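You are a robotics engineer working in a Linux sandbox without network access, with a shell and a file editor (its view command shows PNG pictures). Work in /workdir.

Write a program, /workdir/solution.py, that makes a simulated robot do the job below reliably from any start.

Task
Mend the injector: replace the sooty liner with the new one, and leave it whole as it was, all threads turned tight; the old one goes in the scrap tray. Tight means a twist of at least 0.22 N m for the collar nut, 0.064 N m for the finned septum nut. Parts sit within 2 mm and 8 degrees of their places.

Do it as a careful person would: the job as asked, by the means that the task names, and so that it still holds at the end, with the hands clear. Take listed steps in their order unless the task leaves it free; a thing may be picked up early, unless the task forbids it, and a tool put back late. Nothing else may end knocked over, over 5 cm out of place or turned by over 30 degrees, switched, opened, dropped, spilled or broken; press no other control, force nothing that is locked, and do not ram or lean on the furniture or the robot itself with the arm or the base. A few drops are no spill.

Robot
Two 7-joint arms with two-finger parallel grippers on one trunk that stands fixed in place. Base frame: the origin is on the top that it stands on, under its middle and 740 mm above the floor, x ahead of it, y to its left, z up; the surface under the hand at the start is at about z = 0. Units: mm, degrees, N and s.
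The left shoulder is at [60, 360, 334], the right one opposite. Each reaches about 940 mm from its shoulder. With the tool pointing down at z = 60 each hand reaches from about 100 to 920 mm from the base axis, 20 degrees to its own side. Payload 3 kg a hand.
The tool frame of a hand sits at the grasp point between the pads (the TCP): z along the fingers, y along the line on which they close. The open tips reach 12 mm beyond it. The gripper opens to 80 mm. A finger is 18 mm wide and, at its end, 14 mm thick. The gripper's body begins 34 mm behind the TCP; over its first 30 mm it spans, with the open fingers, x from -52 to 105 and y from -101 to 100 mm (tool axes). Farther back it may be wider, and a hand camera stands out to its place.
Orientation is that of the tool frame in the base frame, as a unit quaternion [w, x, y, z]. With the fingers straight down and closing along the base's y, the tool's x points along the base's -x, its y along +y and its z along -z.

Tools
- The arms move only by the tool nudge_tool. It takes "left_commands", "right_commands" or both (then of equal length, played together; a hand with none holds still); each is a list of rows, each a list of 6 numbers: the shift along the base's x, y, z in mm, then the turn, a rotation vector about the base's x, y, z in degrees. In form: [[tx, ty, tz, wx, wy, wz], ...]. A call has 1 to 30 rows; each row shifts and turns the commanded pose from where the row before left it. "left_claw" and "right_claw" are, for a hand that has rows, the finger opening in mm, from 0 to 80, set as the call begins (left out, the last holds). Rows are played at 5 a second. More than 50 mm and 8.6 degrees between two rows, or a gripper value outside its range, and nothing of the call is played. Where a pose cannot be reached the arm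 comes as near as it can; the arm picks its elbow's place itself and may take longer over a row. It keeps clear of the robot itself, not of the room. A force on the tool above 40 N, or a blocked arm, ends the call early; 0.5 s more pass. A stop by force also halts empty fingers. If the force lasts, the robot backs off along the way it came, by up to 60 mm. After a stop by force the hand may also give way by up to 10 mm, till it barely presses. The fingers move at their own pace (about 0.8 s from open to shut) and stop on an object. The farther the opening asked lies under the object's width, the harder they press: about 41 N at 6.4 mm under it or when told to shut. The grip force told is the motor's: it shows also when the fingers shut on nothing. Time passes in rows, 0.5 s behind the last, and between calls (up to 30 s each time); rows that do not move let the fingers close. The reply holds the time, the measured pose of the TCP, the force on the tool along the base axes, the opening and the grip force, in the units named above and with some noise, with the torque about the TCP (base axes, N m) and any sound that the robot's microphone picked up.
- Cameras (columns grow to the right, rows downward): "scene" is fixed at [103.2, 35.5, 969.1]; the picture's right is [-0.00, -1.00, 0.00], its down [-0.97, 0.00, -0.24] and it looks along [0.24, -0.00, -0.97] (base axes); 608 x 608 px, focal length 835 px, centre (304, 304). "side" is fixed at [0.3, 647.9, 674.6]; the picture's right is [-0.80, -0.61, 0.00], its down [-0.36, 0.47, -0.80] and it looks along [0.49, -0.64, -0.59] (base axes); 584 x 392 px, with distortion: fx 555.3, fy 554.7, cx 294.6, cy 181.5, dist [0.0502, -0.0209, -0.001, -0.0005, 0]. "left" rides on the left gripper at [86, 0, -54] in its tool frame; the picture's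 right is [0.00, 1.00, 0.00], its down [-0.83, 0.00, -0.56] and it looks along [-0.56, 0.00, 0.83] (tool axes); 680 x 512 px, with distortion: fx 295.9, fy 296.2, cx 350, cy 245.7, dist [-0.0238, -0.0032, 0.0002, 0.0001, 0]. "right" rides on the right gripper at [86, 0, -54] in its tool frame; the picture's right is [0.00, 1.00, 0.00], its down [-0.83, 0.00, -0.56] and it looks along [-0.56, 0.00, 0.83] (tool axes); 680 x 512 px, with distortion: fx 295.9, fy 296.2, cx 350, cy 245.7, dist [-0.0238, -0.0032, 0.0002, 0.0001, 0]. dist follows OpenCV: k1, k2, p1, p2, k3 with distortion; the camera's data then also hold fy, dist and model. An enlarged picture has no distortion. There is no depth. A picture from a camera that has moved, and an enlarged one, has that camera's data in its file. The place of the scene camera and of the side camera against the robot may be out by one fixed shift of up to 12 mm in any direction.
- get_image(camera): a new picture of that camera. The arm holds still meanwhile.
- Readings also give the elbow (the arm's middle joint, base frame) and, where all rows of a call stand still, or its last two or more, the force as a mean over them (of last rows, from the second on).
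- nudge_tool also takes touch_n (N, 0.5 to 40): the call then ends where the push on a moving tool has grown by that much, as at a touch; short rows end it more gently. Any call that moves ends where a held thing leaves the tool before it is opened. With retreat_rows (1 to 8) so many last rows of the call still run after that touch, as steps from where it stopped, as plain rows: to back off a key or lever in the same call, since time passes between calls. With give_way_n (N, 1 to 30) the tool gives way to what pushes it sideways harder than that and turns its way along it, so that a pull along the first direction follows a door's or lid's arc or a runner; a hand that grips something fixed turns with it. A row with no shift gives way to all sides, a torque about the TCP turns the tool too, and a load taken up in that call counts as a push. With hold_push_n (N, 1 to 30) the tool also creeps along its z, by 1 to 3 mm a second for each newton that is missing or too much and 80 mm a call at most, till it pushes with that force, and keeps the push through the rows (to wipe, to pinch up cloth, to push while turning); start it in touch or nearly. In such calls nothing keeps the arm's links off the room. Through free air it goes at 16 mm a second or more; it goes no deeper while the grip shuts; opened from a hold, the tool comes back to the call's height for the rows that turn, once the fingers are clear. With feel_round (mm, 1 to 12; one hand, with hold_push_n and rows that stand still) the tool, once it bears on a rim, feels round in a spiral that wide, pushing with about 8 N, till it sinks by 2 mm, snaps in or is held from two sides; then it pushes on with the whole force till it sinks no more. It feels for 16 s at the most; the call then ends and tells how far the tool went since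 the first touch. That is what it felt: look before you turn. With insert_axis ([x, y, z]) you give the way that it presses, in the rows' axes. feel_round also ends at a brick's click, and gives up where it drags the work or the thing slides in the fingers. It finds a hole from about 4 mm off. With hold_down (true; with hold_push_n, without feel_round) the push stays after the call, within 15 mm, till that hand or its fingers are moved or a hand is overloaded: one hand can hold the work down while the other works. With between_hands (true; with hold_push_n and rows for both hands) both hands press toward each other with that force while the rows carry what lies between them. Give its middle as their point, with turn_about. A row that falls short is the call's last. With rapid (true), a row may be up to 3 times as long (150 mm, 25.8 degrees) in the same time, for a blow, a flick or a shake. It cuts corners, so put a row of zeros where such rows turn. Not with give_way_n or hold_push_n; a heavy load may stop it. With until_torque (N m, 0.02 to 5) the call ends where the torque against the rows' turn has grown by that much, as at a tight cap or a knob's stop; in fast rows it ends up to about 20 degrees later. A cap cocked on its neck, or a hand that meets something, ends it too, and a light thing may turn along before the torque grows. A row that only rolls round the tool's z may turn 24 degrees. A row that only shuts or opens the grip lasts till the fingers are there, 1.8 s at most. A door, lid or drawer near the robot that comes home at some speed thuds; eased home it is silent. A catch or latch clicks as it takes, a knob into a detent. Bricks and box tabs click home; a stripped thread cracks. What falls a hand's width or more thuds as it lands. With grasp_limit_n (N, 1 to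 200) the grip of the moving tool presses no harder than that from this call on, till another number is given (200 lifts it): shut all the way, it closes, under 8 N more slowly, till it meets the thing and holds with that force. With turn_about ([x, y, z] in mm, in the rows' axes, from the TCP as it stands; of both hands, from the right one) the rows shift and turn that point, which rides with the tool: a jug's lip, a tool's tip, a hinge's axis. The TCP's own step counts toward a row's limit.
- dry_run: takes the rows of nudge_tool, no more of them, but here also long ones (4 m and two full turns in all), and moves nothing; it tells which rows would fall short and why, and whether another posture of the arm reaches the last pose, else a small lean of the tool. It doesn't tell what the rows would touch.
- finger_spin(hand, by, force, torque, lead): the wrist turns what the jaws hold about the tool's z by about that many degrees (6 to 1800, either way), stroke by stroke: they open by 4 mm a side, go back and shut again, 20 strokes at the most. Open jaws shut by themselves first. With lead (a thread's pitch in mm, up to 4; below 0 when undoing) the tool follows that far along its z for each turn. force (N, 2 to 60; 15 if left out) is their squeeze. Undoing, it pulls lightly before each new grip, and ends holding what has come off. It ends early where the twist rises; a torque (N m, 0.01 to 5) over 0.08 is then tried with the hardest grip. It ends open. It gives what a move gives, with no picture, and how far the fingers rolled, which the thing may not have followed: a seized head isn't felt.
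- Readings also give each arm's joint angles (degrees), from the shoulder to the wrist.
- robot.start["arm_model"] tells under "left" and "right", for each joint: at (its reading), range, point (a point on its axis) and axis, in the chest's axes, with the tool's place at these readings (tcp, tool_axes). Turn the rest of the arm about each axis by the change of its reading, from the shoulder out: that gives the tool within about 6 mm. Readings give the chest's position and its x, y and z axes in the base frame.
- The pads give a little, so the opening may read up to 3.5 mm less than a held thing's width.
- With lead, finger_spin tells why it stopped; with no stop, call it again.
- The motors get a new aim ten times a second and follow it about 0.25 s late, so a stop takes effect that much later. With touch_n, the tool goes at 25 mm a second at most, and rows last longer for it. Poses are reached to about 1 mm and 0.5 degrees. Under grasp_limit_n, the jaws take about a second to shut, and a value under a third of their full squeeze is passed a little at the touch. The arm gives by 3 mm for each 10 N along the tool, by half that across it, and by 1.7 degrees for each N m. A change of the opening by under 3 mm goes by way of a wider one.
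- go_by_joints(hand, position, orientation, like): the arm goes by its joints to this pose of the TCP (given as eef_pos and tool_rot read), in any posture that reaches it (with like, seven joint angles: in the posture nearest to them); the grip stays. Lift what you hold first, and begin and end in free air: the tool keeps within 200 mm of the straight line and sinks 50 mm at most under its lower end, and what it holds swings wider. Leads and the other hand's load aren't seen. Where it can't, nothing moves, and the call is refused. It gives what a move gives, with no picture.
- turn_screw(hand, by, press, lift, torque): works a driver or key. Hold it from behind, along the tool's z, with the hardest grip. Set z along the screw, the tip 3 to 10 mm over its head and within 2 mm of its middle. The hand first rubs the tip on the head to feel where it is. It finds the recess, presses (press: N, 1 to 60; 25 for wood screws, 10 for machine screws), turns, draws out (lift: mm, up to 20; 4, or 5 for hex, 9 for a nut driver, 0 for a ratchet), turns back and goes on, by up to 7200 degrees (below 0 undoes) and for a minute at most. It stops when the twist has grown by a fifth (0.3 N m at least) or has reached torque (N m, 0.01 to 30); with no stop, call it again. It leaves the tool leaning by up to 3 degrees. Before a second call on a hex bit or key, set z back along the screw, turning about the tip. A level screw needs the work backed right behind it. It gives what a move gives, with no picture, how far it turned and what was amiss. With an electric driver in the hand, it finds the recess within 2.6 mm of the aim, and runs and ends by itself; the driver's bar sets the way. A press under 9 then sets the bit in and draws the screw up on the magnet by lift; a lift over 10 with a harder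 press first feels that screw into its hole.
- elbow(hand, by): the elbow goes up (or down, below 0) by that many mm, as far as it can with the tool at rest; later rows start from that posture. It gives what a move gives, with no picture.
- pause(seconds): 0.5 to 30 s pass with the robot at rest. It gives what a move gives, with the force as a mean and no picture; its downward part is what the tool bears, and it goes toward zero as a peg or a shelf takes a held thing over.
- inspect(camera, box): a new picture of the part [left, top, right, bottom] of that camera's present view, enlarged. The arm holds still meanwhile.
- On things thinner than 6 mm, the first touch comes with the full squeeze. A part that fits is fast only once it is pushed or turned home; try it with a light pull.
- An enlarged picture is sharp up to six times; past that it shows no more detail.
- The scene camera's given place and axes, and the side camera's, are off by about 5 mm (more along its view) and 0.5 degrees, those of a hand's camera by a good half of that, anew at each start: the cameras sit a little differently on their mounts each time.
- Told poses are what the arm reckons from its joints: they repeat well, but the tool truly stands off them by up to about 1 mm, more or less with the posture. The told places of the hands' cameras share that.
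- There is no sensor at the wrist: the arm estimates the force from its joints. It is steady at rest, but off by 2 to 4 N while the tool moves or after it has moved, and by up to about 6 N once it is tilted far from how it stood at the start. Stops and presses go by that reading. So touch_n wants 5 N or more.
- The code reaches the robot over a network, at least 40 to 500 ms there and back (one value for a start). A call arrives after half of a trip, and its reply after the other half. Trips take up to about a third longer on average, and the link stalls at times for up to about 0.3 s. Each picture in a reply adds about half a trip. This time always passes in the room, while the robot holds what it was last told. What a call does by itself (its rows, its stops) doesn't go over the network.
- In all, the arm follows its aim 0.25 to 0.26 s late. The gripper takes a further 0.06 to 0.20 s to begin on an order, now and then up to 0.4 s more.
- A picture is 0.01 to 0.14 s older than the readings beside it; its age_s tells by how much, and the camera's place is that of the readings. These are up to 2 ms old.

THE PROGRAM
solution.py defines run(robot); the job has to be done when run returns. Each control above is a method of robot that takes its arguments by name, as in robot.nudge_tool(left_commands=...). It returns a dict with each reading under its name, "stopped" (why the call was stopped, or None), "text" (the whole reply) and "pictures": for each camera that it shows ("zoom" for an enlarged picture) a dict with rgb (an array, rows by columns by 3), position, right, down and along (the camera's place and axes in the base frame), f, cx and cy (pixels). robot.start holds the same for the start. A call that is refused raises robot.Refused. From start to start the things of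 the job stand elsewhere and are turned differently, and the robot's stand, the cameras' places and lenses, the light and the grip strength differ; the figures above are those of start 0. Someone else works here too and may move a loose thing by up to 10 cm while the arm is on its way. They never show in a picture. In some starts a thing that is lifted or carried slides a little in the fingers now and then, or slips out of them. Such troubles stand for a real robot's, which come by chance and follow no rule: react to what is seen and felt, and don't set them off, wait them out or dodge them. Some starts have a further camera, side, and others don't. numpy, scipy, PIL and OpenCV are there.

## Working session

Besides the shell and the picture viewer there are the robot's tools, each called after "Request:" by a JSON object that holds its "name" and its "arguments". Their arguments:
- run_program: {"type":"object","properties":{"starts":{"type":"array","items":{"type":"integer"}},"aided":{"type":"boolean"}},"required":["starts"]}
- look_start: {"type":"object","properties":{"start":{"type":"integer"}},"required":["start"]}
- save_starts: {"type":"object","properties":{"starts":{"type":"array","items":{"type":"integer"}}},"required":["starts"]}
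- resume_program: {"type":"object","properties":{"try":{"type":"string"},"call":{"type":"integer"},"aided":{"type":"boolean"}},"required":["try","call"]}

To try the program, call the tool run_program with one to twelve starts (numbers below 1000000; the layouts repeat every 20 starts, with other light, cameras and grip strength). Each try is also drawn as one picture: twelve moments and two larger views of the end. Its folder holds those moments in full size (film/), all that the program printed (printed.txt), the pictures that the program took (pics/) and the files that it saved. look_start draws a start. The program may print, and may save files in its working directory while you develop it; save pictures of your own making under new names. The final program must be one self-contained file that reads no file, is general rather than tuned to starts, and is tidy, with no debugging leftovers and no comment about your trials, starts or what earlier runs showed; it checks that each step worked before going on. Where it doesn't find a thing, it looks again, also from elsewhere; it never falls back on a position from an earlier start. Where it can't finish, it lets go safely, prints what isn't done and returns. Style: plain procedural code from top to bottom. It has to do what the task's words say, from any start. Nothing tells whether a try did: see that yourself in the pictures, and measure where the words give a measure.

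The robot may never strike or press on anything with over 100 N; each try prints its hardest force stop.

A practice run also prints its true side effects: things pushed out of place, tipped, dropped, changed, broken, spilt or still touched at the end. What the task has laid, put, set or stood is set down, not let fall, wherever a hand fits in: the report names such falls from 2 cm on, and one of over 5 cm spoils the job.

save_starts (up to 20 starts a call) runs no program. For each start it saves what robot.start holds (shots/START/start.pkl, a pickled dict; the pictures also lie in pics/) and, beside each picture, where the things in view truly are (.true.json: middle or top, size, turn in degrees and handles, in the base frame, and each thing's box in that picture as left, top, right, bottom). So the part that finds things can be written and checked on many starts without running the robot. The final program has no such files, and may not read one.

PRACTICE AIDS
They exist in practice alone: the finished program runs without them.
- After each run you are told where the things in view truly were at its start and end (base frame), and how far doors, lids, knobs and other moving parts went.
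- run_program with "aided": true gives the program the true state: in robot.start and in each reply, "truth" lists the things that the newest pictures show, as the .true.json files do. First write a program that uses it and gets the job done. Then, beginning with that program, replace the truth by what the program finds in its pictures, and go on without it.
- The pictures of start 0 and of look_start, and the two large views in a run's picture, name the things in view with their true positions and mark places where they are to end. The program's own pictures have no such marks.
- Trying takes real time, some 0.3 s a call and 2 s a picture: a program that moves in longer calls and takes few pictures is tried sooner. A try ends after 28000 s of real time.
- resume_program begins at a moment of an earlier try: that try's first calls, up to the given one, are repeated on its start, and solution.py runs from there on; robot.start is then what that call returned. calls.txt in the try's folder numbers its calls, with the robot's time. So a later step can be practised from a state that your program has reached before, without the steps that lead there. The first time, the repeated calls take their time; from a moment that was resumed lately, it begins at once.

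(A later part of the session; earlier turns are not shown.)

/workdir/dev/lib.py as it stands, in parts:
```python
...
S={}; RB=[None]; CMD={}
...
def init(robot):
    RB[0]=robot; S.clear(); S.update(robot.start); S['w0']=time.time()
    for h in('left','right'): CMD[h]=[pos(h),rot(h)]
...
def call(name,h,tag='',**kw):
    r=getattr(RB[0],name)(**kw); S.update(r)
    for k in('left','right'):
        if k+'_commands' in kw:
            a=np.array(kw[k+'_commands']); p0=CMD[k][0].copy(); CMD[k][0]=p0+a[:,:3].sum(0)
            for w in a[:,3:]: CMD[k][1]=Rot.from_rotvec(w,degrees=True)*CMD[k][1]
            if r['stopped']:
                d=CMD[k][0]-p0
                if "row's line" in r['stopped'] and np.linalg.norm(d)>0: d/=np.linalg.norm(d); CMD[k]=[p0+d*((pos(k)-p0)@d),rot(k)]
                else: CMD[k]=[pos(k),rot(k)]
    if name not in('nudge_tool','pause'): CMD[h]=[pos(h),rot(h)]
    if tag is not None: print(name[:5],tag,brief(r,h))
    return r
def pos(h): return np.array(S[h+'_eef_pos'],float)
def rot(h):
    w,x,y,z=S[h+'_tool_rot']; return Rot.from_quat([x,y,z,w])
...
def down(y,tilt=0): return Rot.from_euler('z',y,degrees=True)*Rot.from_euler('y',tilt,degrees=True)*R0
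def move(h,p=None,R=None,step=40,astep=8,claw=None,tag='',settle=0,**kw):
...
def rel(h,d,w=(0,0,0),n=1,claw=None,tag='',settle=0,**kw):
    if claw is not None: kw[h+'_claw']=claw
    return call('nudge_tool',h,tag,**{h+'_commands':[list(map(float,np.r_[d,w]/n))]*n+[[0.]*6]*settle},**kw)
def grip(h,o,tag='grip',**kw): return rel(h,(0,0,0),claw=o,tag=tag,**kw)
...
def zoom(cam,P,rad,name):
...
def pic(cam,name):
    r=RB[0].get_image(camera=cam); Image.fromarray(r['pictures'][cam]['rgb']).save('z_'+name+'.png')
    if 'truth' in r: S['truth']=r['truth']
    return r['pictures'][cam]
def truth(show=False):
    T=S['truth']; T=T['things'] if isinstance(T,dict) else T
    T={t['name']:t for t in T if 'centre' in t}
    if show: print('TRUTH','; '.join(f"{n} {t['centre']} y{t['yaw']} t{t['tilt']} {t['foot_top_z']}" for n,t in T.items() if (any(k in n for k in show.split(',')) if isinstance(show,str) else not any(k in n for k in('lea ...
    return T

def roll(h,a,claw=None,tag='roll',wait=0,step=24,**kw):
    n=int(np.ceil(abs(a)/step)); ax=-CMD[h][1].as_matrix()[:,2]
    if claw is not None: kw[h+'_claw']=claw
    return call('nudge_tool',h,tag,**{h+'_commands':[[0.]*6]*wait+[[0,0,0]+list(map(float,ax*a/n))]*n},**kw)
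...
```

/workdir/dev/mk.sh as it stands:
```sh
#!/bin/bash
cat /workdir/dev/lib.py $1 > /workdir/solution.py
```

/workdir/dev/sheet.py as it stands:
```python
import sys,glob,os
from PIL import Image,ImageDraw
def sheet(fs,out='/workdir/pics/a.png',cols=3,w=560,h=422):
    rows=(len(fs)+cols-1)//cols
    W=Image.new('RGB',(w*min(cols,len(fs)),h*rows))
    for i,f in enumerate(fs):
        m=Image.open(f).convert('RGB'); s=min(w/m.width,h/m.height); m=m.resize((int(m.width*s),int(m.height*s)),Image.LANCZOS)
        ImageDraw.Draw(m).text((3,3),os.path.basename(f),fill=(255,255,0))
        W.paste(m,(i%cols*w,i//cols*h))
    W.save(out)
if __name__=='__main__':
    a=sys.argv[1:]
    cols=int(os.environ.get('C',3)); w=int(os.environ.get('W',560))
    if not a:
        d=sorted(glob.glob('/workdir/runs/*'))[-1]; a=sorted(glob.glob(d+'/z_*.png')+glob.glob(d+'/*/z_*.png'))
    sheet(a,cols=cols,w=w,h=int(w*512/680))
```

```bash
cd /workdir; d=$(ls -d runs/* | tail -1); head -30 $d/printed.txt | cut -c1-250; tail -1 $d/calls.txt; C=4 W=450 python3 dev/sheet.py
```

```text
pause  w=2 t=33.8 e=[0.0, 0.1, 0.0] j7=31.2 p=[385.9, 111.6, 170.3] yaw=-0.0 F=[1.9, 1.1, 0.3] T=[0.0, 0.13, -0.14] o=79.6 g=0.0  
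nudge down w=6 t=35.2 e=[-0.9, -1.2, 0.9] j7=44.7 p=[384.1, 109.8, 103.9] yaw=-0.0 F=[-0.8, 3.0, 1.5] T=[-0.17, -0.26, -0.1] o=51.5 g=0.0  
nudge palm w=11 t=37.1 e=[-0.2, -0.9, 0.0] j7=46.5 p=[384.8, 110.1, 97.1] yaw=-0.1 F=[-0.6, 2.2, 0.5] T=[-0.12, -0.23, 0.02] o=46.5 g=0.1 STOP:stopped in row 5 (left hand): the force on the tool changed by as much as was asked; the commanded p 
nudge z w=15 t=38.0 e=[0.0, -0.8, -0.5] j7=46.2 p=[385.0, 110.2, 98.1] yaw=-0.0 F=[-1.0, 2.5, -0.3] T=[-0.16, -0.21, 0.01] o=46.5 g=0.0  
nudge roll w=23 t=40.8 e=[0.1, -0.3, 0.0] j7=-169.8 p=[385.1, 110.7, 98.6] yaw=118.3 F=[1.0, 1.4, -0.6] T=[0.11, 0.01, -0.04] o=46.5 g=0.0  
[-40.1, 22.6, 69.1, 151.1, -48.4, 29.0, -169.8]
nudge grip w=28 t=42.1 e=[0.7, 0.0, 0.0] j7=-169.6 p=[385.7, 111.0, 98.6] yaw=118.7 F=[2.9, 2.0, -0.5] T=[0.13, -0.07, -0.09] o=32.7 g=41.4  
nudge roll w=47 t=45.4 e=[-0.1, 0.1, 0.4] j7=101.7 p=[384.9, 111.1, 99.0] yaw=58.7 F=[0.2, 2.6, 3.2] T=[0.03, -0.12, 0.03] o=32.4 g=40.9  
[12.9, 6.4, 23.0, 154.4, -7.6, 19.8, 101.7]
TRUTH collar nut [385.0, 111.0, 84.0] y-168.0 t0 [75.0, 93.0]
nudge roll w=63 t=49.9 e=[-0.4, -0.3, -0.2] j7=-169.9 p=[384.6, 110.7, 98.4] yaw=118.2 F=[0.2, -0.9, -0.8] T=[0.18, -0.04, 0.01] o=44.4 g=0.0  
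nudge grip w=71 t=51.4 e=[0.5, 0.0, -0.1] j7=-170.0 p=[385.5, 111.0, 98.5] yaw=118.6 F=[0.4, -0.5, -1.7] T=[0.21, -0.18, -0.03] o=32.7 g=19.7  
nudge roll w=91 t=54.6 e=[-0.2, 0.0, 0.6] j7=101.9 p=[384.8, 111.0, 99.2] yaw=59.1 F=[0.9, 4.6, 3.3] T=[-0.12, -0.13, -0.08] o=32.7 g=20.2  
[13.1, 6.4, 22.8, 154.3, -7.5, 20.1, 101.9]
TRUTH collar nut [385.0, 111.0, 85.0] y133.0 t0 [76.0, 94.0]
nudge roll w=99 t=58.9 e=[-0.4, -0.2, 0.2] j7=-170.3 p=[384.6, 110.8, 98.8] yaw=118.2 F=[0.9, 1.3, -1.1] T=[0.09, 0.04, -0.04] o=43.7 g=0.0  
nudge grip w=105 t=60.4 e=[0.2, 0.2, 0.0] j7=-170.1 p=[385.2, 111.2, 98.6] yaw=118.7 F=[1.0, 4.6, -1.2] T=[0.13, -0.01, -0.14] o=32.7 g=20.4  
nudge roll w=115 t=63.6 e=[-0.4, -0.2, 0.6] j7=101.9 p=[384.6, 110.8, 99.2] yaw=58.9 F=[0.5, 1.3, 2.8] T=[0.04, 0.16, -0.25] o=32.7 g=20.6  
[13.6, 6.3, 22.4, 154.5, -7.6, 19.6, 101.9]
TRUTH collar nut [384.0, 111.0, 86.0] y74.0 t0 [77.0, 95.0]
nudge roll w=122 t=67.9 e=[-0.2, -0.5, 0.0] j7=-171.0 p=[384.8, 110.5, 98.6] yaw=118.2 F=[-1.0, 1.2, -0.7] T=[0.02, -0.19, -0.14] o=43.7 g=0.0  
nudge grip w=125 t=69.3 e=[0.3, -0.1, 0.0] j7=-170.7 p=[385.3, 110.9, 98.6] yaw=118.6 F=[-0.2, 1.6, -0.1] T=[0.04, -0.14, -0.06] o=32.7 g=20.6  
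nudge roll w=135 t=72.6 e=[0.0, -0.1, 0.5] j7=101.8 p=[385.0, 110.9, 99.1] yaw=59.1 F=[-1.3, 2.1, 3.5] T=[-0.03, -0.06, -0.06] o=32.7 g=20.4  
[14.0, 6.4, 21.9, 154.5, -7.3, 19.4, 101.8]
nudge pull w=138 t=73.5 e=[0.1, -0.1, -0.7] j7=101.2 p=[385.1, 110.9, 100.9] yaw=58.8 F=[-1.4, 1.4, -0.5] T=[0.0, -0.19, -0.13] o=32.7 g=20.1  
nudge back w=142 t=74.4 e=[0.1, -0.3, 0.6] j7=101.4 p=[385.1, 110.7, 99.2] yaw=58.7 F=[-2.1, 1.4, 2.2] T=[0.06, -0.17, -0.09] o=32.7 g=19.9  
TRUTH collar nut [385.0, 111.0, 87.0] y14.0 t0 [78.0, 96.0]
nudge roll w=148 t=78.6 e=[0.3, -0.5, -0.3] j7=-171.7 p=[385.3, 110.5, 98.3] yaw=118.2 F=[1.9, 2.4, -0.6] T=[-0.11, 0.12, 0.0] o=43.7 g=0.1  
nudge grip w=151 t=80.1 e=[0.3, -0.5, -0.4] j7=-171.3 p=[385.3, 110.5, 98.2] yaw=118.7 F=[1.1, 2.7, -0.1] T=[-0.14, -0.01, 0.03] o=32.7 g=20.4  
nudge roll w=162 t=83.4 e=[-0.2, -0.2, -0.1] j7=101.2 p=[384.8, 110.8, 98.5] yaw=58.6 F=[-0.4, 1.5, -0.1] T=[-0.12, -0.09, -0.07] o=32.7 g=19.9  
72 121.9 s nudge_tool
```

View /workdir/pics/a.png

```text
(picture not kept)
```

```bash
cd /workdir
cat > dev/e5.py <<'E'
def run(robot):
    init(robot); h='left'; c=np.array([385.,111,0])
    call('pause',h,seconds=0.5); CMD[h]=[c+[0,0,98.6],down(118.4)]
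    roll(h,150); 
    move(h,c+[0,0,126],tag='up')
    grip(h,0,grasp_limit_n=20)
    for k in range(3): rel(h,(0,0,4),n=2,tag='pull')
    zoom('side',c+[0,0,110],45,'0'); truth('collar,head,liner,septum,base')
    rel(h,(0,0,40),n=4,tag='lift')
    zoom('side',c+[0,0,115],55,'1'); truth('collar,head,liner,septum')
    zoom(h,pos(h)+[0,0,-25],45,'2')
    move(h,[400,400,220],tag='away')
    g='right'
    move(g,c+[0,0,230],down(0),tag='over')
    move(g,c+[0,0,135],down(0),tag='look')
    zoom(g,c+[0,0,88],20,'3'); truth('collar,head,liner,septum')
    move(g,c+[65,0,135],down(0),tag='look')
    zoom(g,c+[0,0,88],20,'4')
    move(g,c+[0,0,150],down(80),tag='look')
    move(g,c+[0,0,115],tag='look')
    zoom(g,c+[0,0,88],20,'5')
    print(S['truth'] if 0 else [t for t in (S['truth']['things'] if isinstance(S['truth'],dict) else S['truth']) if 'liner' in t['name']])
E
dev/mk.sh dev/e5.py
```

```text
(no output)
```

Request:
{"name": "resume_program", "arguments": {"try": "006_start0", "call": 72, "aided": true}}

```text
start 0: the program ran to its end; ended at 147 s after 21 calls; force stops 0; side effects: inlet nut is still touched; picture: runs/007_start0/film.png
truly, at the start (base frame, mm): injector base middle [385.0, 111.0, 42.0], turned -110.0 degrees; liner middle [348.0, 290.0, 47.0], turned -90.0 degrees; injector head middle [385.0, 111.0, 102.0], turned -110.0 degrees; collar nut middle [385.0, 111.0, 83.0], turned -110.0 degrees; finned septum nut middle [385.0, 111.0, 123.0], turned -110.0 degrees; heat guard middle [385.0, 111.0, 77.0], turned -110.0 degrees; scrap tray top [327.0, -129.0, 4.0], turned -74.0 degrees; injector leaflet middle [601.0, 98.0, 133.0], turned -83.0 degrees; purple glove carton middle [630.0, -285.0, 35.0], turned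 -96.0 degrees; green wipes box middle [630.0, 485.0, 40.0], turned -82.0 degrees; new liner stand middle [340.0, 290.0, 21.0], turned -90.0 degrees; scrap tray middle [327.0, -129.0, 11.0], turned -74.0 degrees
truly, at the end (base frame, mm): injector base middle [384.0, 111.0, 42.0], turned -110.0 degrees; liner middle [348.0, 290.0, 47.0], turned -90.0 degrees; injector head middle [400.0, 400.0, 195.0], turned -110.0 degrees; collar nut middle [400.0, 399.0, 177.0], turned 133.0 degrees; finned septum nut middle [400.0, 400.0, 216.0], turned -110.0 degrees; heat guard middle [229.0, 60.0, 37.0], turned -110.0 degrees; sooty liner middle [384.0, 111.0, 61.0], turned -110.0 degrees; scrap tray top [327.0, -129.0, 4.0], turned -74.0 degrees; injector leaflet middle [601.0, 98.0, 133.0], turned -83.0 degrees; new liner stand middle [340.0, 290.0, 21.0], turned -90.0 degrees; scrap tray middle [327.0, -129.0, 11.0], turned -74.0 degrees; green wipes box middle [630.0, 485.0, 40.0], turned -82.0 degrees
 
TRUTH injector base [384.0, 111.0, 42.0] y-110.0 t0 [0.0, 84.0]; liner [348.0, 290.0, 47.0] y-90.0 t0 [8.0, 87.0]; injector head [384.0, 112.0, 114.0] y-110.0 t0 [92.0, 136.0]; collar nut [384.0, 111.0, 95.0] y133.0 t0 [86.0, 104.0]; finned septum nut [384.0, 112.0, 135.0] y-110.0 t0 [126.0, 143.0]; new liner stand [340.0, 290.0, 21.0] y-90.0 t0 [0.0, 42.0]
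nudge lift w=24 t=133.4 e=[0.4, -0.1, -0.4] j7=-63.5 p=[385.4, 110.9, 177.6] yaw=-91.3 F=[-1.7, 0.9, -2.0] T=[-0.05, -0.33, -0.13] o=29.4 g=20.5  
TRUTH liner [348.0, 290.0, 47.0] y-90.0 t0 [8.0, 87.0]; injector head [385.0, 112.0, 154.0] y-110.0 t0 [132.0, 175.0]; collar nut [385.0, 111.0, 135.0] y133.0 t0 [126.0, 144.0]; finned septum nut [385.0, 112.0, 174.0] y-110.0 t0 [166.0, 183.0]; sooty liner [384.0, 111.0, 61.0] y-110.0 t0 [22.0, 100.0]; new liner stand [340.0, 290.0, 21.0] y-90.0 t0 [0.0, 42.0]
nudge away w=40 t=136.6 e=[-0.2, -0.7, -0.6] j7=-105.3 p=[399.8, 399.3, 219.4] yaw=-91.3 F=[1.1, 0.6, -2.5] T=[-0.04, 0.08, -0.11] o=29.4 g=20.0  
nudge over w=53 t=140.0 e=[-0.6, 0.6, -0.6] j7=60.7 p=[384.4, 111.6, 229.4] yaw=-0.0 F=[-0.5, 0.4, -0.3] T=[-0.14, -0.02, 0.11] o=80.0 g=0.0  
nudge look w=58 t=141.3 e=[-0.2, 0.4, 0.1] j7=65.5 p=[384.8, 111.4, 135.1] yaw=-0.0 F=[-0.5, 0.1, 0.8] T=[-0.12, -0.02, -0.02] o=80.0 g=0.1  
TRUTH liner [348.0, 290.0, 47.0] y-90.0 t0 [8.0, 87.0]; injector head [400.0, 400.0, 195.0] y-110.0 t0 [174.0, 217.0]; collar nut [400.0, 399.0, 177.0] y133.0 t0 [168.0, 186.0]; finned septum nut [400.0, 400.0, 216.0] y-110.0 t0 [208.0, 225.0]; sooty liner [384.0, 111.0, 61.0] y-110.0 t0 [22.0, 100.0]; new liner stand [340.0, 290.0, 21.0] y-90.0 t0 [0.0, 42.0]
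nudge look w=64 t=142.8 e=[-0.3, 1.0, 0.1] j7=60.3 p=[449.7, 112.0, 135.1] yaw=0.1 F=[-1.1, -0.3, 0.2] T=[-0.07, -0.16, 0.04] o=80.0 g=0.0  
nudge look w=76 t=146.2 e=[0.2, -0.1, 0.3] j7=-9.4 p=[385.2, 110.9, 150.3] yaw=80.1 F=[0.0, 0.2, 1.6] T=[-0.11, 0.12, 0.07] o=80.0 g=0.1  
nudge look w=80 t=147.1 e=[0.0, 0.7, 0.8] j7=-6.7 p=[385.0, 111.7, 115.8] yaw=79.9 F=[-0.9, 0.9, 0.4] T=[-0.2, -0.07, 0.08] o=80.0 g=0.0  
[{'name': 'liner', 'centre': [348.0, 290.0, 47.0], 'size': [10.0, 10.0, 78.0], 'yaw': -90.0, 'tilt': 0, 'foot_top_z': [8.0, 87.0]}, {'name': 'sooty liner', 'centre': [384.0, 111.0, 61.0], 'size': [10.0, 10.0, 78.0], 'yaw': -110.0, 'tilt': 0, 'foot_top_z': [22.0, 100.0]}, {'name': 'new liner stand', 'centre': [340.0, 290.0, 21.0], 'size': [110.0, 90.0, 42.0], 'yaw': -90.0, 'tilt': 0, 'foot_top_z': [0.0, 42.0]}]
```

```bash
cd /workdir; d=$(ls -d runs/* | tail -1); head -8 $d/printed.txt | cut -c1-250; tail -1 $d/calls.txt; python3 dev/sheet.py
```

```text
pause  w=1 t=123.0 e=[-0.1, -0.1, -0.1] j7=-173.5 p=[384.6, 110.6, 98.3] yaw=118.7 F=[-1.0, 1.4, 0.0] T=[0.04, -0.05, -0.04] o=43.7 g=0.1  
nudge roll w=4 t=125.1 e=[0.0, 0.2, -0.2] j7=-43.0 p=[385.0, 111.2, 98.4] yaw=-91.1 F=[-0.1, 0.9, 0.2] T=[-0.01, -0.05, -0.09] o=43.7 g=0.1  
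nudge up w=5 t=126.1 e=[-0.1, -0.7, 0.0] j7=-52.0 p=[384.9, 110.3, 126.0] yaw=-91.3 F=[0.2, -0.5, -1.2] T=[0.12, -0.08, -0.26] o=43.7 g=0.0  
nudge grip w=8 t=128.0 e=[-0.1, -0.6, -0.2] j7=-51.9 p=[384.9, 110.4, 125.8] yaw=-91.3 F=[0.0, -0.3, -0.6] T=[0.11, -0.07, -0.25] o=29.4 g=19.7  
nudge pull w=11 t=129.0 e=[-0.3, -0.5, -0.7] j7=-53.2 p=[384.7, 110.5, 129.3] yaw=-91.3 F=[0.0, 0.9, -1.8] T=[0.06, -0.11, -0.2] o=29.4 g=19.8  
nudge pull w=14 t=130.1 e=[-0.3, -0.3, -0.8] j7=-54.4 p=[384.7, 110.7, 133.2] yaw=-91.5 F=[0.1, 0.7, -3.6] T=[0.08, -0.07, -0.17] o=29.4 g=19.9  
nudge pull w=16 t=131.2 e=[-0.2, -0.2, 0.3] j7=-56.0 p=[384.8, 110.8, 138.3] yaw=-91.3 F=[-0.6, 0.4, -3.2] T=[0.11, -0.17, -0.15] o=29.4 g=19.6  
TRUTH injector base [384.0, 111.0, 42.0] y-110.0 t0 [0.0, 84.0]; liner [348.0, 290.0, 47.0] y-90.0 t0 [8.0, 87.0]; injector head [384.0, 112.0, 114.0] y-110.0 t0 [92.0, 136.0]; collar nut [384.0, 111.0, 95.0] y133.0 t0 [86.0, 104.0]; finned septum nu
93 147.2 s inspect
```

View /workdir/pics/a.png

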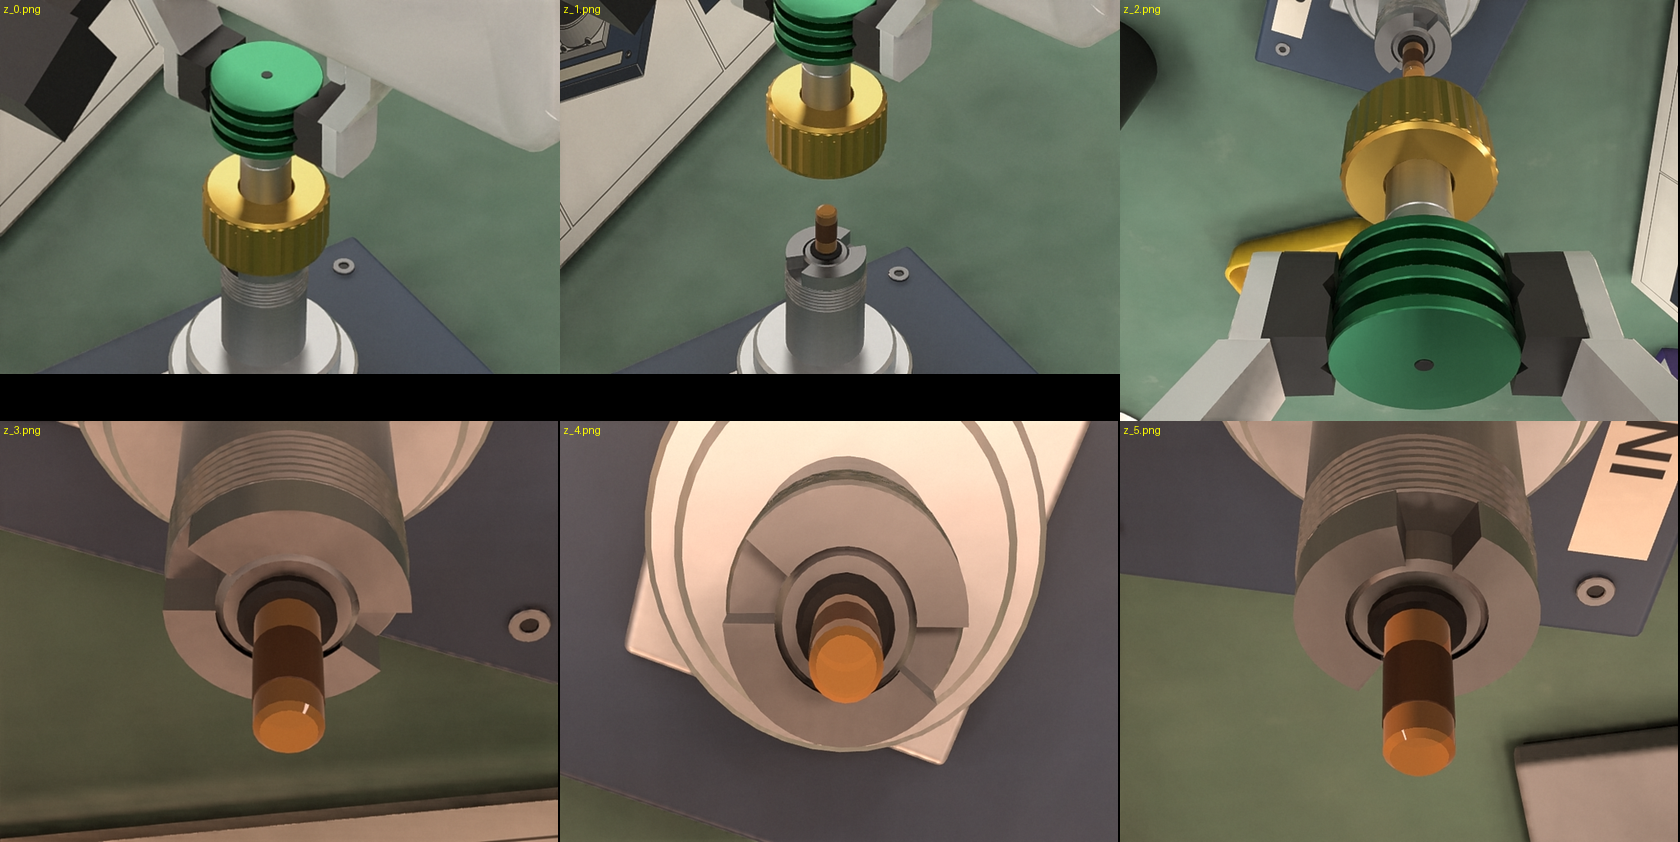

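```bash
cd /workdir
cat > dev/e6.py <<'E'
def run(robot):
    init(robot); h='right'; c=np.array([384.5,111,0])
    call('pause',h,seconds=0.5); CMD[h]=[c+[0.5,0,115],down(80)]
    move(h,c+[0,0,99],down(0),claw=20,astep=8,tag='down')
    zoom(h,c+[0,0,92],22,'0')
    grip(h,0,grasp_limit_n=12)
    for k in range(2): rel(h,(0,0,4),n=2,tag='pull')
    rel(h,(0,0,70),n=7,tag='lift')
    zoom(h,pos(h)+[0,0,-45],42,'1'); truth('sooty')
    zoom(h,c+[0,0,84],20,'2')
    t=np.array([327.,-129,0]); th=35; ps=70
    d=-np.array([np.cos(np.radians(ps)),np.sin(np.radians(ps)),0]); d=-d; ps=ps+180-360+0
    d=np.array([-0.6,-0.8,0]); ps=np.degrees(np.arctan2(-d[1],-d[0]))
    tip=t+d*38+[0,0,6]
    def at(a): return tip+77*(-d*np.sin(np.radians(a))+np.array([0,0,np.cos(np.radians(a))]))
    move(h,at(th)+[0,0,110],down(ps,th),tag='tray'); print(S['right_joint angles'])
    move(h,at(th)+[0,0,6],tag='low'); truth('sooty')
    zoom('side',t+[0,0,30],70,'3')
    move(h,at(th),tag='low2',grasp_limit_n=4,step=3)
    for a in(50,65,78):
        move(h,at(a),step=5,tag='arc'); zoom('side',t+[0,0,30],70,'4_%d'%a); truth('sooty,tray')
    grip(h,16)
    rel(h,(0,0,150),n=4,tag='up')
    l=np.array([348.,290,0])
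    move(h,c+[0,0,200],down(0),step=50,tag='via'); truth('sooty')
    move(h,l+[0,0,130],down(0),step=50,tag='over')
    zoom(h,l+[0,0,65],32,'5')
    move(h,l+[0,0,85],step=15,tag='down')
    grip(h,0,grasp_limit_n=12)
    rel(h,(0,0,45),n=5,tag='lift'); rel(h,(0,0,45),n=2,tag='lift')
    move(h,c+[0,0,165],tag='over',settle=2)
    zoom(h,c+[0,0,125],42,'6'); truth('liner')
    zoom(h,c+[0,0,86],12,'7')
    zoom('side',c+[0,0,110],40,'8')
    rel(h,(0,0,-14),n=7,touch_n=5,tag='ins')
    pic(h,'9'); truth('liner')
    if not S['stopped']:
        rel(h,(0,0,-58),n=12,touch_n=7,tag='ins')
    zoom(h,c+[0,0,92],22,'a'); truth('liner')
E
dev/mk.sh dev/e6.py
```

```text
(no output)
```

Request:
{"name": "resume_program", "arguments": {"try": "007_start0", "call": 93, "aided": true}}

```text
start 0: the program ran to its end; ended at 194 s after 37 calls; force stops 0; side effects: inlet nut is still touched; picture: runs/008_start0/film.png
truly, at the start (base frame, mm): injector base middle [385.0, 111.0, 42.0], turned -110.0 degrees; liner middle [348.0, 290.0, 47.0], turned -90.0 degrees; injector head middle [385.0, 111.0, 102.0], turned -110.0 degrees; collar nut middle [385.0, 111.0, 83.0], turned -110.0 degrees; finned septum nut middle [385.0, 111.0, 123.0], turned -110.0 degrees; heat guard middle [385.0, 111.0, 77.0], turned -110.0 degrees; scrap tray top [327.0, -129.0, 4.0], turned -74.0 degrees; injector leaflet middle [601.0, 98.0, 133.0], turned -83.0 degrees; purple glove carton middle [630.0, -285.0, 35.0], turned -96.0 degrees; green wipes box middle [630.0, 485.0, 40.0], turned -82.0 degrees; new liner stand middle [340.0, 290.0, 21.0], turned -90.0 degrees; scrap tray middle [327.0, -129.0, 11.0], turned -74.0 degrees
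truly, at the end (base frame, mm): injector base middle [384.0, 111.0, 42.0], turned -110.0 degrees; liner middle [348.0, 290.0, 47.0], turned -90.0 degrees; injector head middle [400.0, 400.0, 195.0], turned -110.0 degrees; collar nut middle [400.0, 399.0, 177.0], turned 133.0 degrees; finned septum nut middle [400.0, 400.0, 216.0], turned -110.0 degrees; heat guard middle [229.0, 60.0, 37.0], turned -110.0 degrees; sooty liner middle [330.0, -127.0, 8.0], turned -40.0 degrees; scrap tray top [333.0, -131.0, 4.0], turned -76.0 degrees; scrap tray middle [333.0, -131.0, 11.0], turned -76.0 degrees; injector leaflet middle [601.0, 98.0, 133.0], turned -83.0 degrees; new liner stand middle [340.0, 290.0, 21.0], turned -90.0 degrees; green wipes box middle [630.0, 485.0, 40.0], turned -82.0 degrees; purple glove carton middle [630.0, -285.0, 35.0], turned -96.0 degrees
.0  
TRUTH sooty liner [328.0, -128.0, 13.0] y-41.0 t81 [1.0, 25.0]; scrap tray [327.0, -130.0, 11.0] y-74.0 t0 [0.0, 22.0]
nudge grip w=84 t=173.0 e=[0.8, 0.3, 3.1] j7=5.8 p=[350.2, -98.8, 25.1] yaw=52.8 F=[-0.7, 1.8, -0.6] T=[-0.31, 0.05, 0.15] o=16.1 g=0.1  
nudge up w=89 t=174.5 e=[-0.2, 0.3, 0.7] j7=-2.8 p=[349.2, -98.8, 172.7] yaw=53.1 F=[-1.4, 1.2, -1.2] T=[-0.2, -0.02, 0.13] o=16.1 g=0.0  
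nudge via w=96 t=176.8 e=[0.9, 1.1, -0.1] j7=61.4 p=[385.4, 112.1, 199.9] yaw=-0.1 F=[-0.6, -1.1, -0.1] T=[0.07, 0.01, 0.11] o=16.1 g=0.1  
TRUTH sooty liner [330.0, -127.0, 8.0] y-40.0 t88 [1.0, 16.0]
nudge over w=101 t=178.0 e=[16.2, -78.1, 30.1] j7=71.4 p=[364.2, 211.9, 160.1] yaw=0.2 F=[-0.1, -0.2, 0.1] T=[-0.01, -0.08, 0.09] o=16.1 g=0.0  ['right hand out of reach, approached as far as the arm can: row 3 (row 3: the arm would meet the other arm; short by 37.0 mm and 0.0 degrees)']
nudge down w=109 t=179.8 e=[16.6, -78.3, 30.5] j7=72.6 p=[364.6, 211.7, 115.5] yaw=0.2 F=[-2.1, 0.6, 2.3] T=[-0.22, -0.21, 0.22] o=16.1 g=0.0  
nudge grip w=114 t=181.5 e=[16.6, -78.3, 30.6] j7=72.6 p=[364.6, 211.7, 115.6] yaw=0.2 F=[-2.2, -0.6, 2.4] T=[-0.08, -0.22, 0.21] o=0.0 g=22.4  
nudge lift w=120 t=183.2 e=[16.6, -78.2, 31.1] j7=71.2 p=[364.6, 211.8, 161.1] yaw=0.2 F=[-1.1, -0.8, -0.5] T=[0.09, 0.01, -0.07] o=0.0 g=22.7  
nudge lift w=123 t=184.0 e=[16.7, -78.0, -9.9] j7=71.1 p=[364.7, 212.0, 165.1] yaw=0.2 F=[0.1, -0.7, -0.6] T=[0.12, 0.07, -0.02] o=0.0 g=23.3  ['right hand out of reach, approached as far as the arm can: row 1 (row 1: the arm would meet the other arm; short by 18.0 mm and 0.0 degrees)']
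nudge over w=130 t=186.1 e=[16.4, -78.1, -10.0] j7=54.2 p=[400.9, 32.9, 155.0] yaw=0.2 F=[-1.7, 0.3, -0.8] T=[-0.13, -0.11, 0.13] o=0.0 g=22.7  
TRUTH liner [348.0, 290.0, 47.0] y-90.0 t0 [8.0, 87.0]; new liner stand [340.0, 290.0, 21.0] y-90.0 t0 [0.0, 42.0]
nudge ins w=146 t=189.6 e=[16.2, -77.6, -9.7] j7=55.2 p=[400.7, 33.4, 141.3] yaw=0.2 F=[-1.1, 0.7, 0.8] T=[-0.12, -0.11, 0.12] o=0.0 g=22.6  
TRUTH liner [348.0, 290.0, 47.0] y-90.0 t0 [8.0, 87.0]; sooty liner [330.0, -127.0, 8.0] y-40.0 t88 [1.0, 16.0]; new liner stand [340.0, 290.0, 21.0] y-90.0 t0 [0.0, 42.0]
nudge ins w=159 t=193.2 e=[16.3, -77.9, -9.9] j7=59.1 p=[400.8, 33.1, 83.1] yaw=0.2 F=[-0.4, 0.1, 0.2] T=[-0.04, 0.04, 0.11] o=0.0 g=22.7  
TRUTH liner [348.0, 290.0, 47.0] y-90.0 t0 [8.0, 87.0]; sooty liner [330.0, -127.0, 8.0] y-40.0 t88 [1.0, 16.0]; new liner stand [340.0, 290.0, 21.0] y-90.0 t0 [0.0, 42.0]
```

```bash
cd /workdir; d=$(ls -d runs/* | tail -1); head -22 $d/printed.txt | cut -c1-230; tail -1 $d/calls.txt; C=4 W=450 python3 dev/sheet.py
```

```text
pause  w=2 t=148.5 e=[-0.2, 0.0, -0.2] j7=-6.6 p=[384.3, 111.5, 115.3] yaw=79.9 F=[0.0, 0.4, 0.0] T=[-0.13, 0.05, 0.11] o=80.0 g=0.0  
nudge down w=9 t=151.4 e=[0.3, 0.7, -0.6] j7=65.9 p=[384.8, 111.7, 98.4] yaw=-0.2 F=[-0.2, -0.3, 0.6] T=[-0.1, 0.09, 0.13] o=19.8 g=0.0  
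nudge grip w=18 t=154.3 e=[0.2, 0.4, -0.3] j7=65.5 p=[384.7, 111.4, 98.7] yaw=0.0 F=[-0.8, -0.1, -0.2] T=[-0.13, 0.08, 0.1] o=5.8 g=13.2  
nudge pull w=21 t=155.3 e=[0.2, 0.5, -0.2] j7=65.3 p=[384.7, 111.5, 102.8] yaw=0.0 F=[-0.7, 0.8, -1.0] T=[-0.21, 0.09, 0.03] o=5.8 g=13.7  
nudge pull w=24 t=156.4 e=[0.1, 0.6, 0.0] j7=65.1 p=[384.6, 111.6, 107.0] yaw=0.0 F=[-1.5, 0.0, -1.2] T=[-0.07, 0.03, 0.0] o=5.8 g=14.2  
nudge lift w=29 t=158.5 e=[0.6, 0.3, 0.4] j7=62.0 p=[385.1, 111.3, 177.4] yaw=-0.0 F=[-0.1, -0.6, -0.4] T=[-0.04, 0.16, -0.06] o=5.8 g=13.1  
TRUTH sooty liner [385.0, 111.0, 140.0] y-110.0 t0 [100.0, 179.0]
nudge tray w=42 t=161.9 e=[0.2, 0.4, 0.4] j7=-5.2 p=[330.9, -123.7, 179.5] yaw=53.2 F=[-1.5, 2.3, -1.0] T=[-0.38, 0.15, 0.12] o=5.8 g=13.7  
[20.1, 3.1, 23.7, 138.1, -6.6, 73.9, -5.2]
nudge low w=46 t=163.2 e=[0.1, 0.1, 0.2] j7=1.3 p=[330.8, -124.0, 75.3] yaw=53.4 F=[-2.2, 0.1, 0.5] T=[-0.09, -0.05, 0.28] o=5.8 g=14.0  
TRUTH sooty liner [318.0, -141.0, 45.0] y-54.0 t35 [9.0, 81.0]
nudge low2 w=54 t=164.9 e=[0.5, 0.5, -0.3] j7=1.8 p=[331.2, -123.6, 68.8] yaw=53.2 F=[0.5, 1.5, 0.9] T=[-0.2, 0.2, 0.19] o=6.0 g=5.8  
nudge arc w=59 t=166.6 e=[0.6, 1.0, 0.3] j7=3.6 p=[340.2, -111.2, 55.8] yaw=53.2 F=[-1.4, 0.9, 1.9] T=[-0.18, -0.1, 0.27] o=6.2 g=6.3  
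TRUTH sooty liner [323.0, -134.0, 31.0] y-54.0 t50 [1.0, 62.0]; scrap tray [327.0, -130.0, 11.0] y-74.0 t0 [0.0, 22.0]
nudge arc w=68 t=168.7 e=[0.1, 0.6, 0.6] j7=4.6 p=[346.2, -103.0, 39.1] yaw=53.4 F=[-2.3, 0.2, 1.7] T=[-0.16, -0.17, 0.13] o=6.2 g=6.0  
TRUTH sooty liner [326.0, -130.0, 22.0] y-47.0 t68 [1.0, 43.0]; scrap tray [327.0, -131.0, 11.0] y-74.0 t0 [0.0, 22.0]
nudge arc w=75 t=170.6 e=[1.0, 0.2, 2.9] j7=5.8 p=[350.4, -98.9, 24.9] yaw=52.8 F=[-3.1, -1.4, 10.1] T=[-0.33, -0.1, 0.12] o=6.2 g=6.0  
TRUTH sooty liner [328.0, -128.0, 13.0] y-41.0 t81 [1.0, 25.0]; scrap tray [327.0, -130.0, 11.0] y-74.0 t0 [0.0, 22.0]
nudge grip w=84 t=173.0 e=[0.8, 0.3, 3.1] j7=5.8 p=[350.2, -98.8, 25.1] yaw=52.8 F=[-0.7, 1.8, -0.6] T=[-0.31, 0.05, 0.15] o=16.1 g=0.1  
nudge up w=89 t=174.5 e=[-0.2, 0.3, 0.7] j7=-2.8 p=[349.2, -98.8, 172.7] yaw=53.1 F=[-1.4, 1.2, -1.2] T=[-0.2, -0.02, 0.13] o=16.1 g=0.0  
nudge via w=96 t=176.8 e=[0.9, 1.1, -0.1] j7=61.4 p=[385.4, 112.1, 199.9] yaw=-0.1 F=[-0.6, -1.1, -0.1] T=[0.07, 0.01, 0.11] o=16.1 g=0.1  
TRUTH sooty liner [330.0, -127.0, 8.0] y-40.0 t88 [1.0, 16.0]
130 193.4 s inspect
```

View /workdir/pics/a.png

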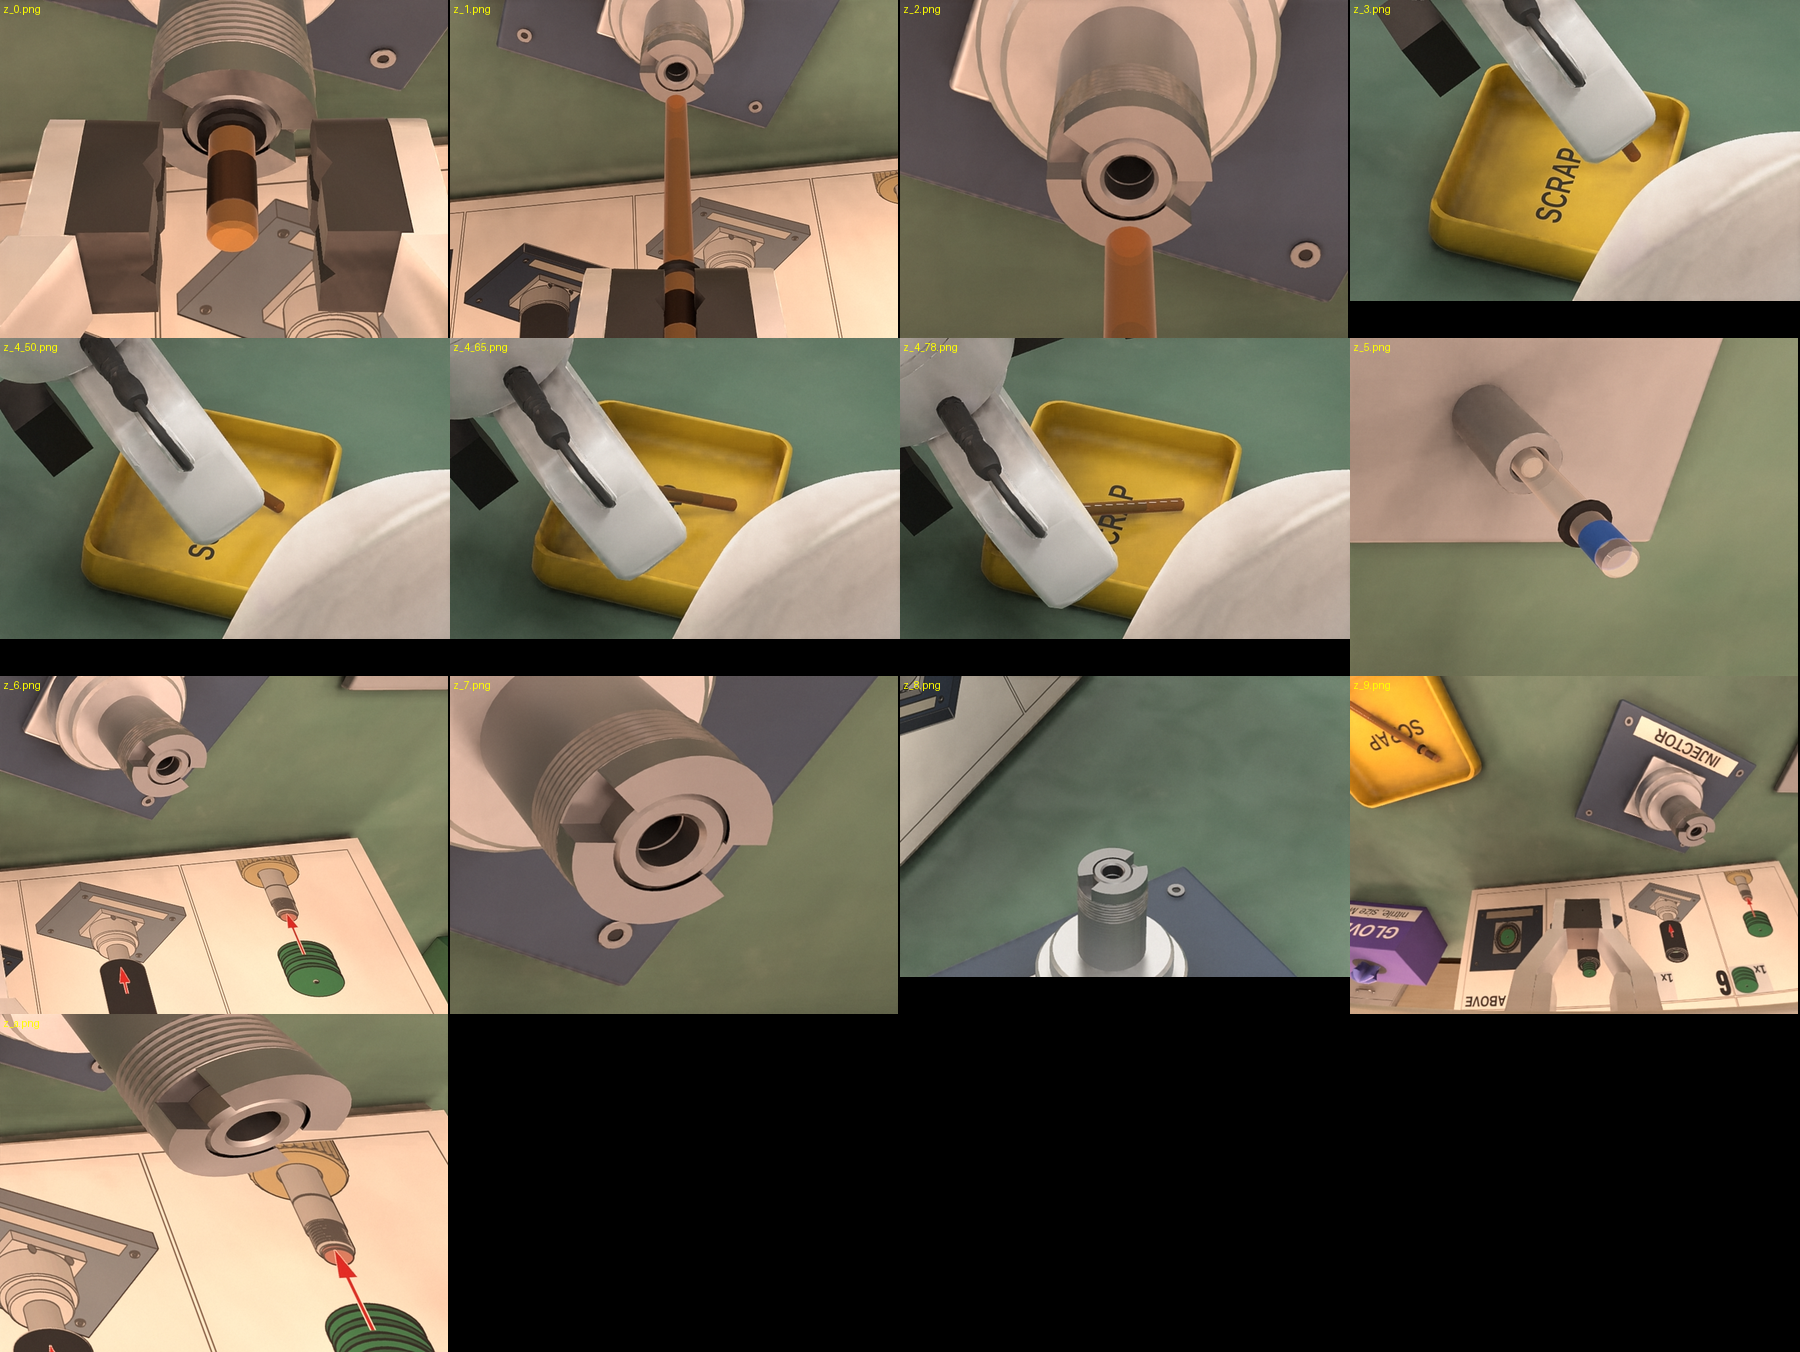

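```bash
cd /workdir
grep -n "176.8\|177" runs/008_start0/calls.txt; python3 - <<'E'
s=open('/workdir/dev/lib.py').read()
s=s.replace("            if r['stopped']:\n","            if 'out of reach' in r['text']: CMD[k]=[pos(k),rot(k)]\n            elif r['stopped']:\n")
open('/workdir/dev/lib.py','w').write(s)
E
cat > dev/e7.py <<'E'
def run(robot):
    init(robot); h='right'; c=np.array([384.5,111,0]); g='left'
    call('pause',h,seconds=0.5); CMD[h]=[c+[0,0,200],down(0)]; CMD[g]=[np.array([400.,400,220]),down(-91.3)]
    move(g,[350,520,220],tag='park')
    l=np.array([348.,290,0])
    move(h,l+[0,0,130],down(0),step=50,tag='over')
    zoom(h,l+[0,0,65],32,'0')
    move(h,l+[0,0,85.5],step=15,tag='down')
    grip(h,0,grasp_limit_n=12)
    rel(h,(0,0,45),n=5,tag='lift'); rel(h,(0,0,45),n=2,tag='lift')
    move(h,c+[0,0,165],tag='over',settle=2)
    zoom(h,c+[0,0,125],42,'1'); truth('liner')
    zoom(h,c+[0,0,86],12,'2')
    rel(h,(0,0,-14),n=4,touch_n=5,tag='ins')
    if not S['stopped']:
        rel(h,(0,0,-56),n=12,touch_n=7,tag='ins')
    zoom(h,c+[0,0,92],22,'3'); truth('liner')
    grip(h,20)
    rel(h,(0,0,40),n=2); zoom(h,c+[0,0,92],20,'4'); truth('liner')
    move(h,[400,-150,220],step=50,tag='away')
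    h='left'
    move(h,c+[0.5,0,190],step=50,tag='over')
    move(h,c+[0.5,0,158],step=50,tag='over'); zoom(h,c+[0,0,105],25,'5')
    rel(h,(0,0,-36),n=9,touch_n=7,tag='ins'); zoom('side',c+[0,0,105],40,'6'); truth('head,collar,septum')
    grip(h,46)
    zoom(h,c+[0,0,100],35,'7');truth('head,collar,septum')
E
dev/mk.sh dev/e7.py
```

```text
116:116 176.8 s nudge_tool
```

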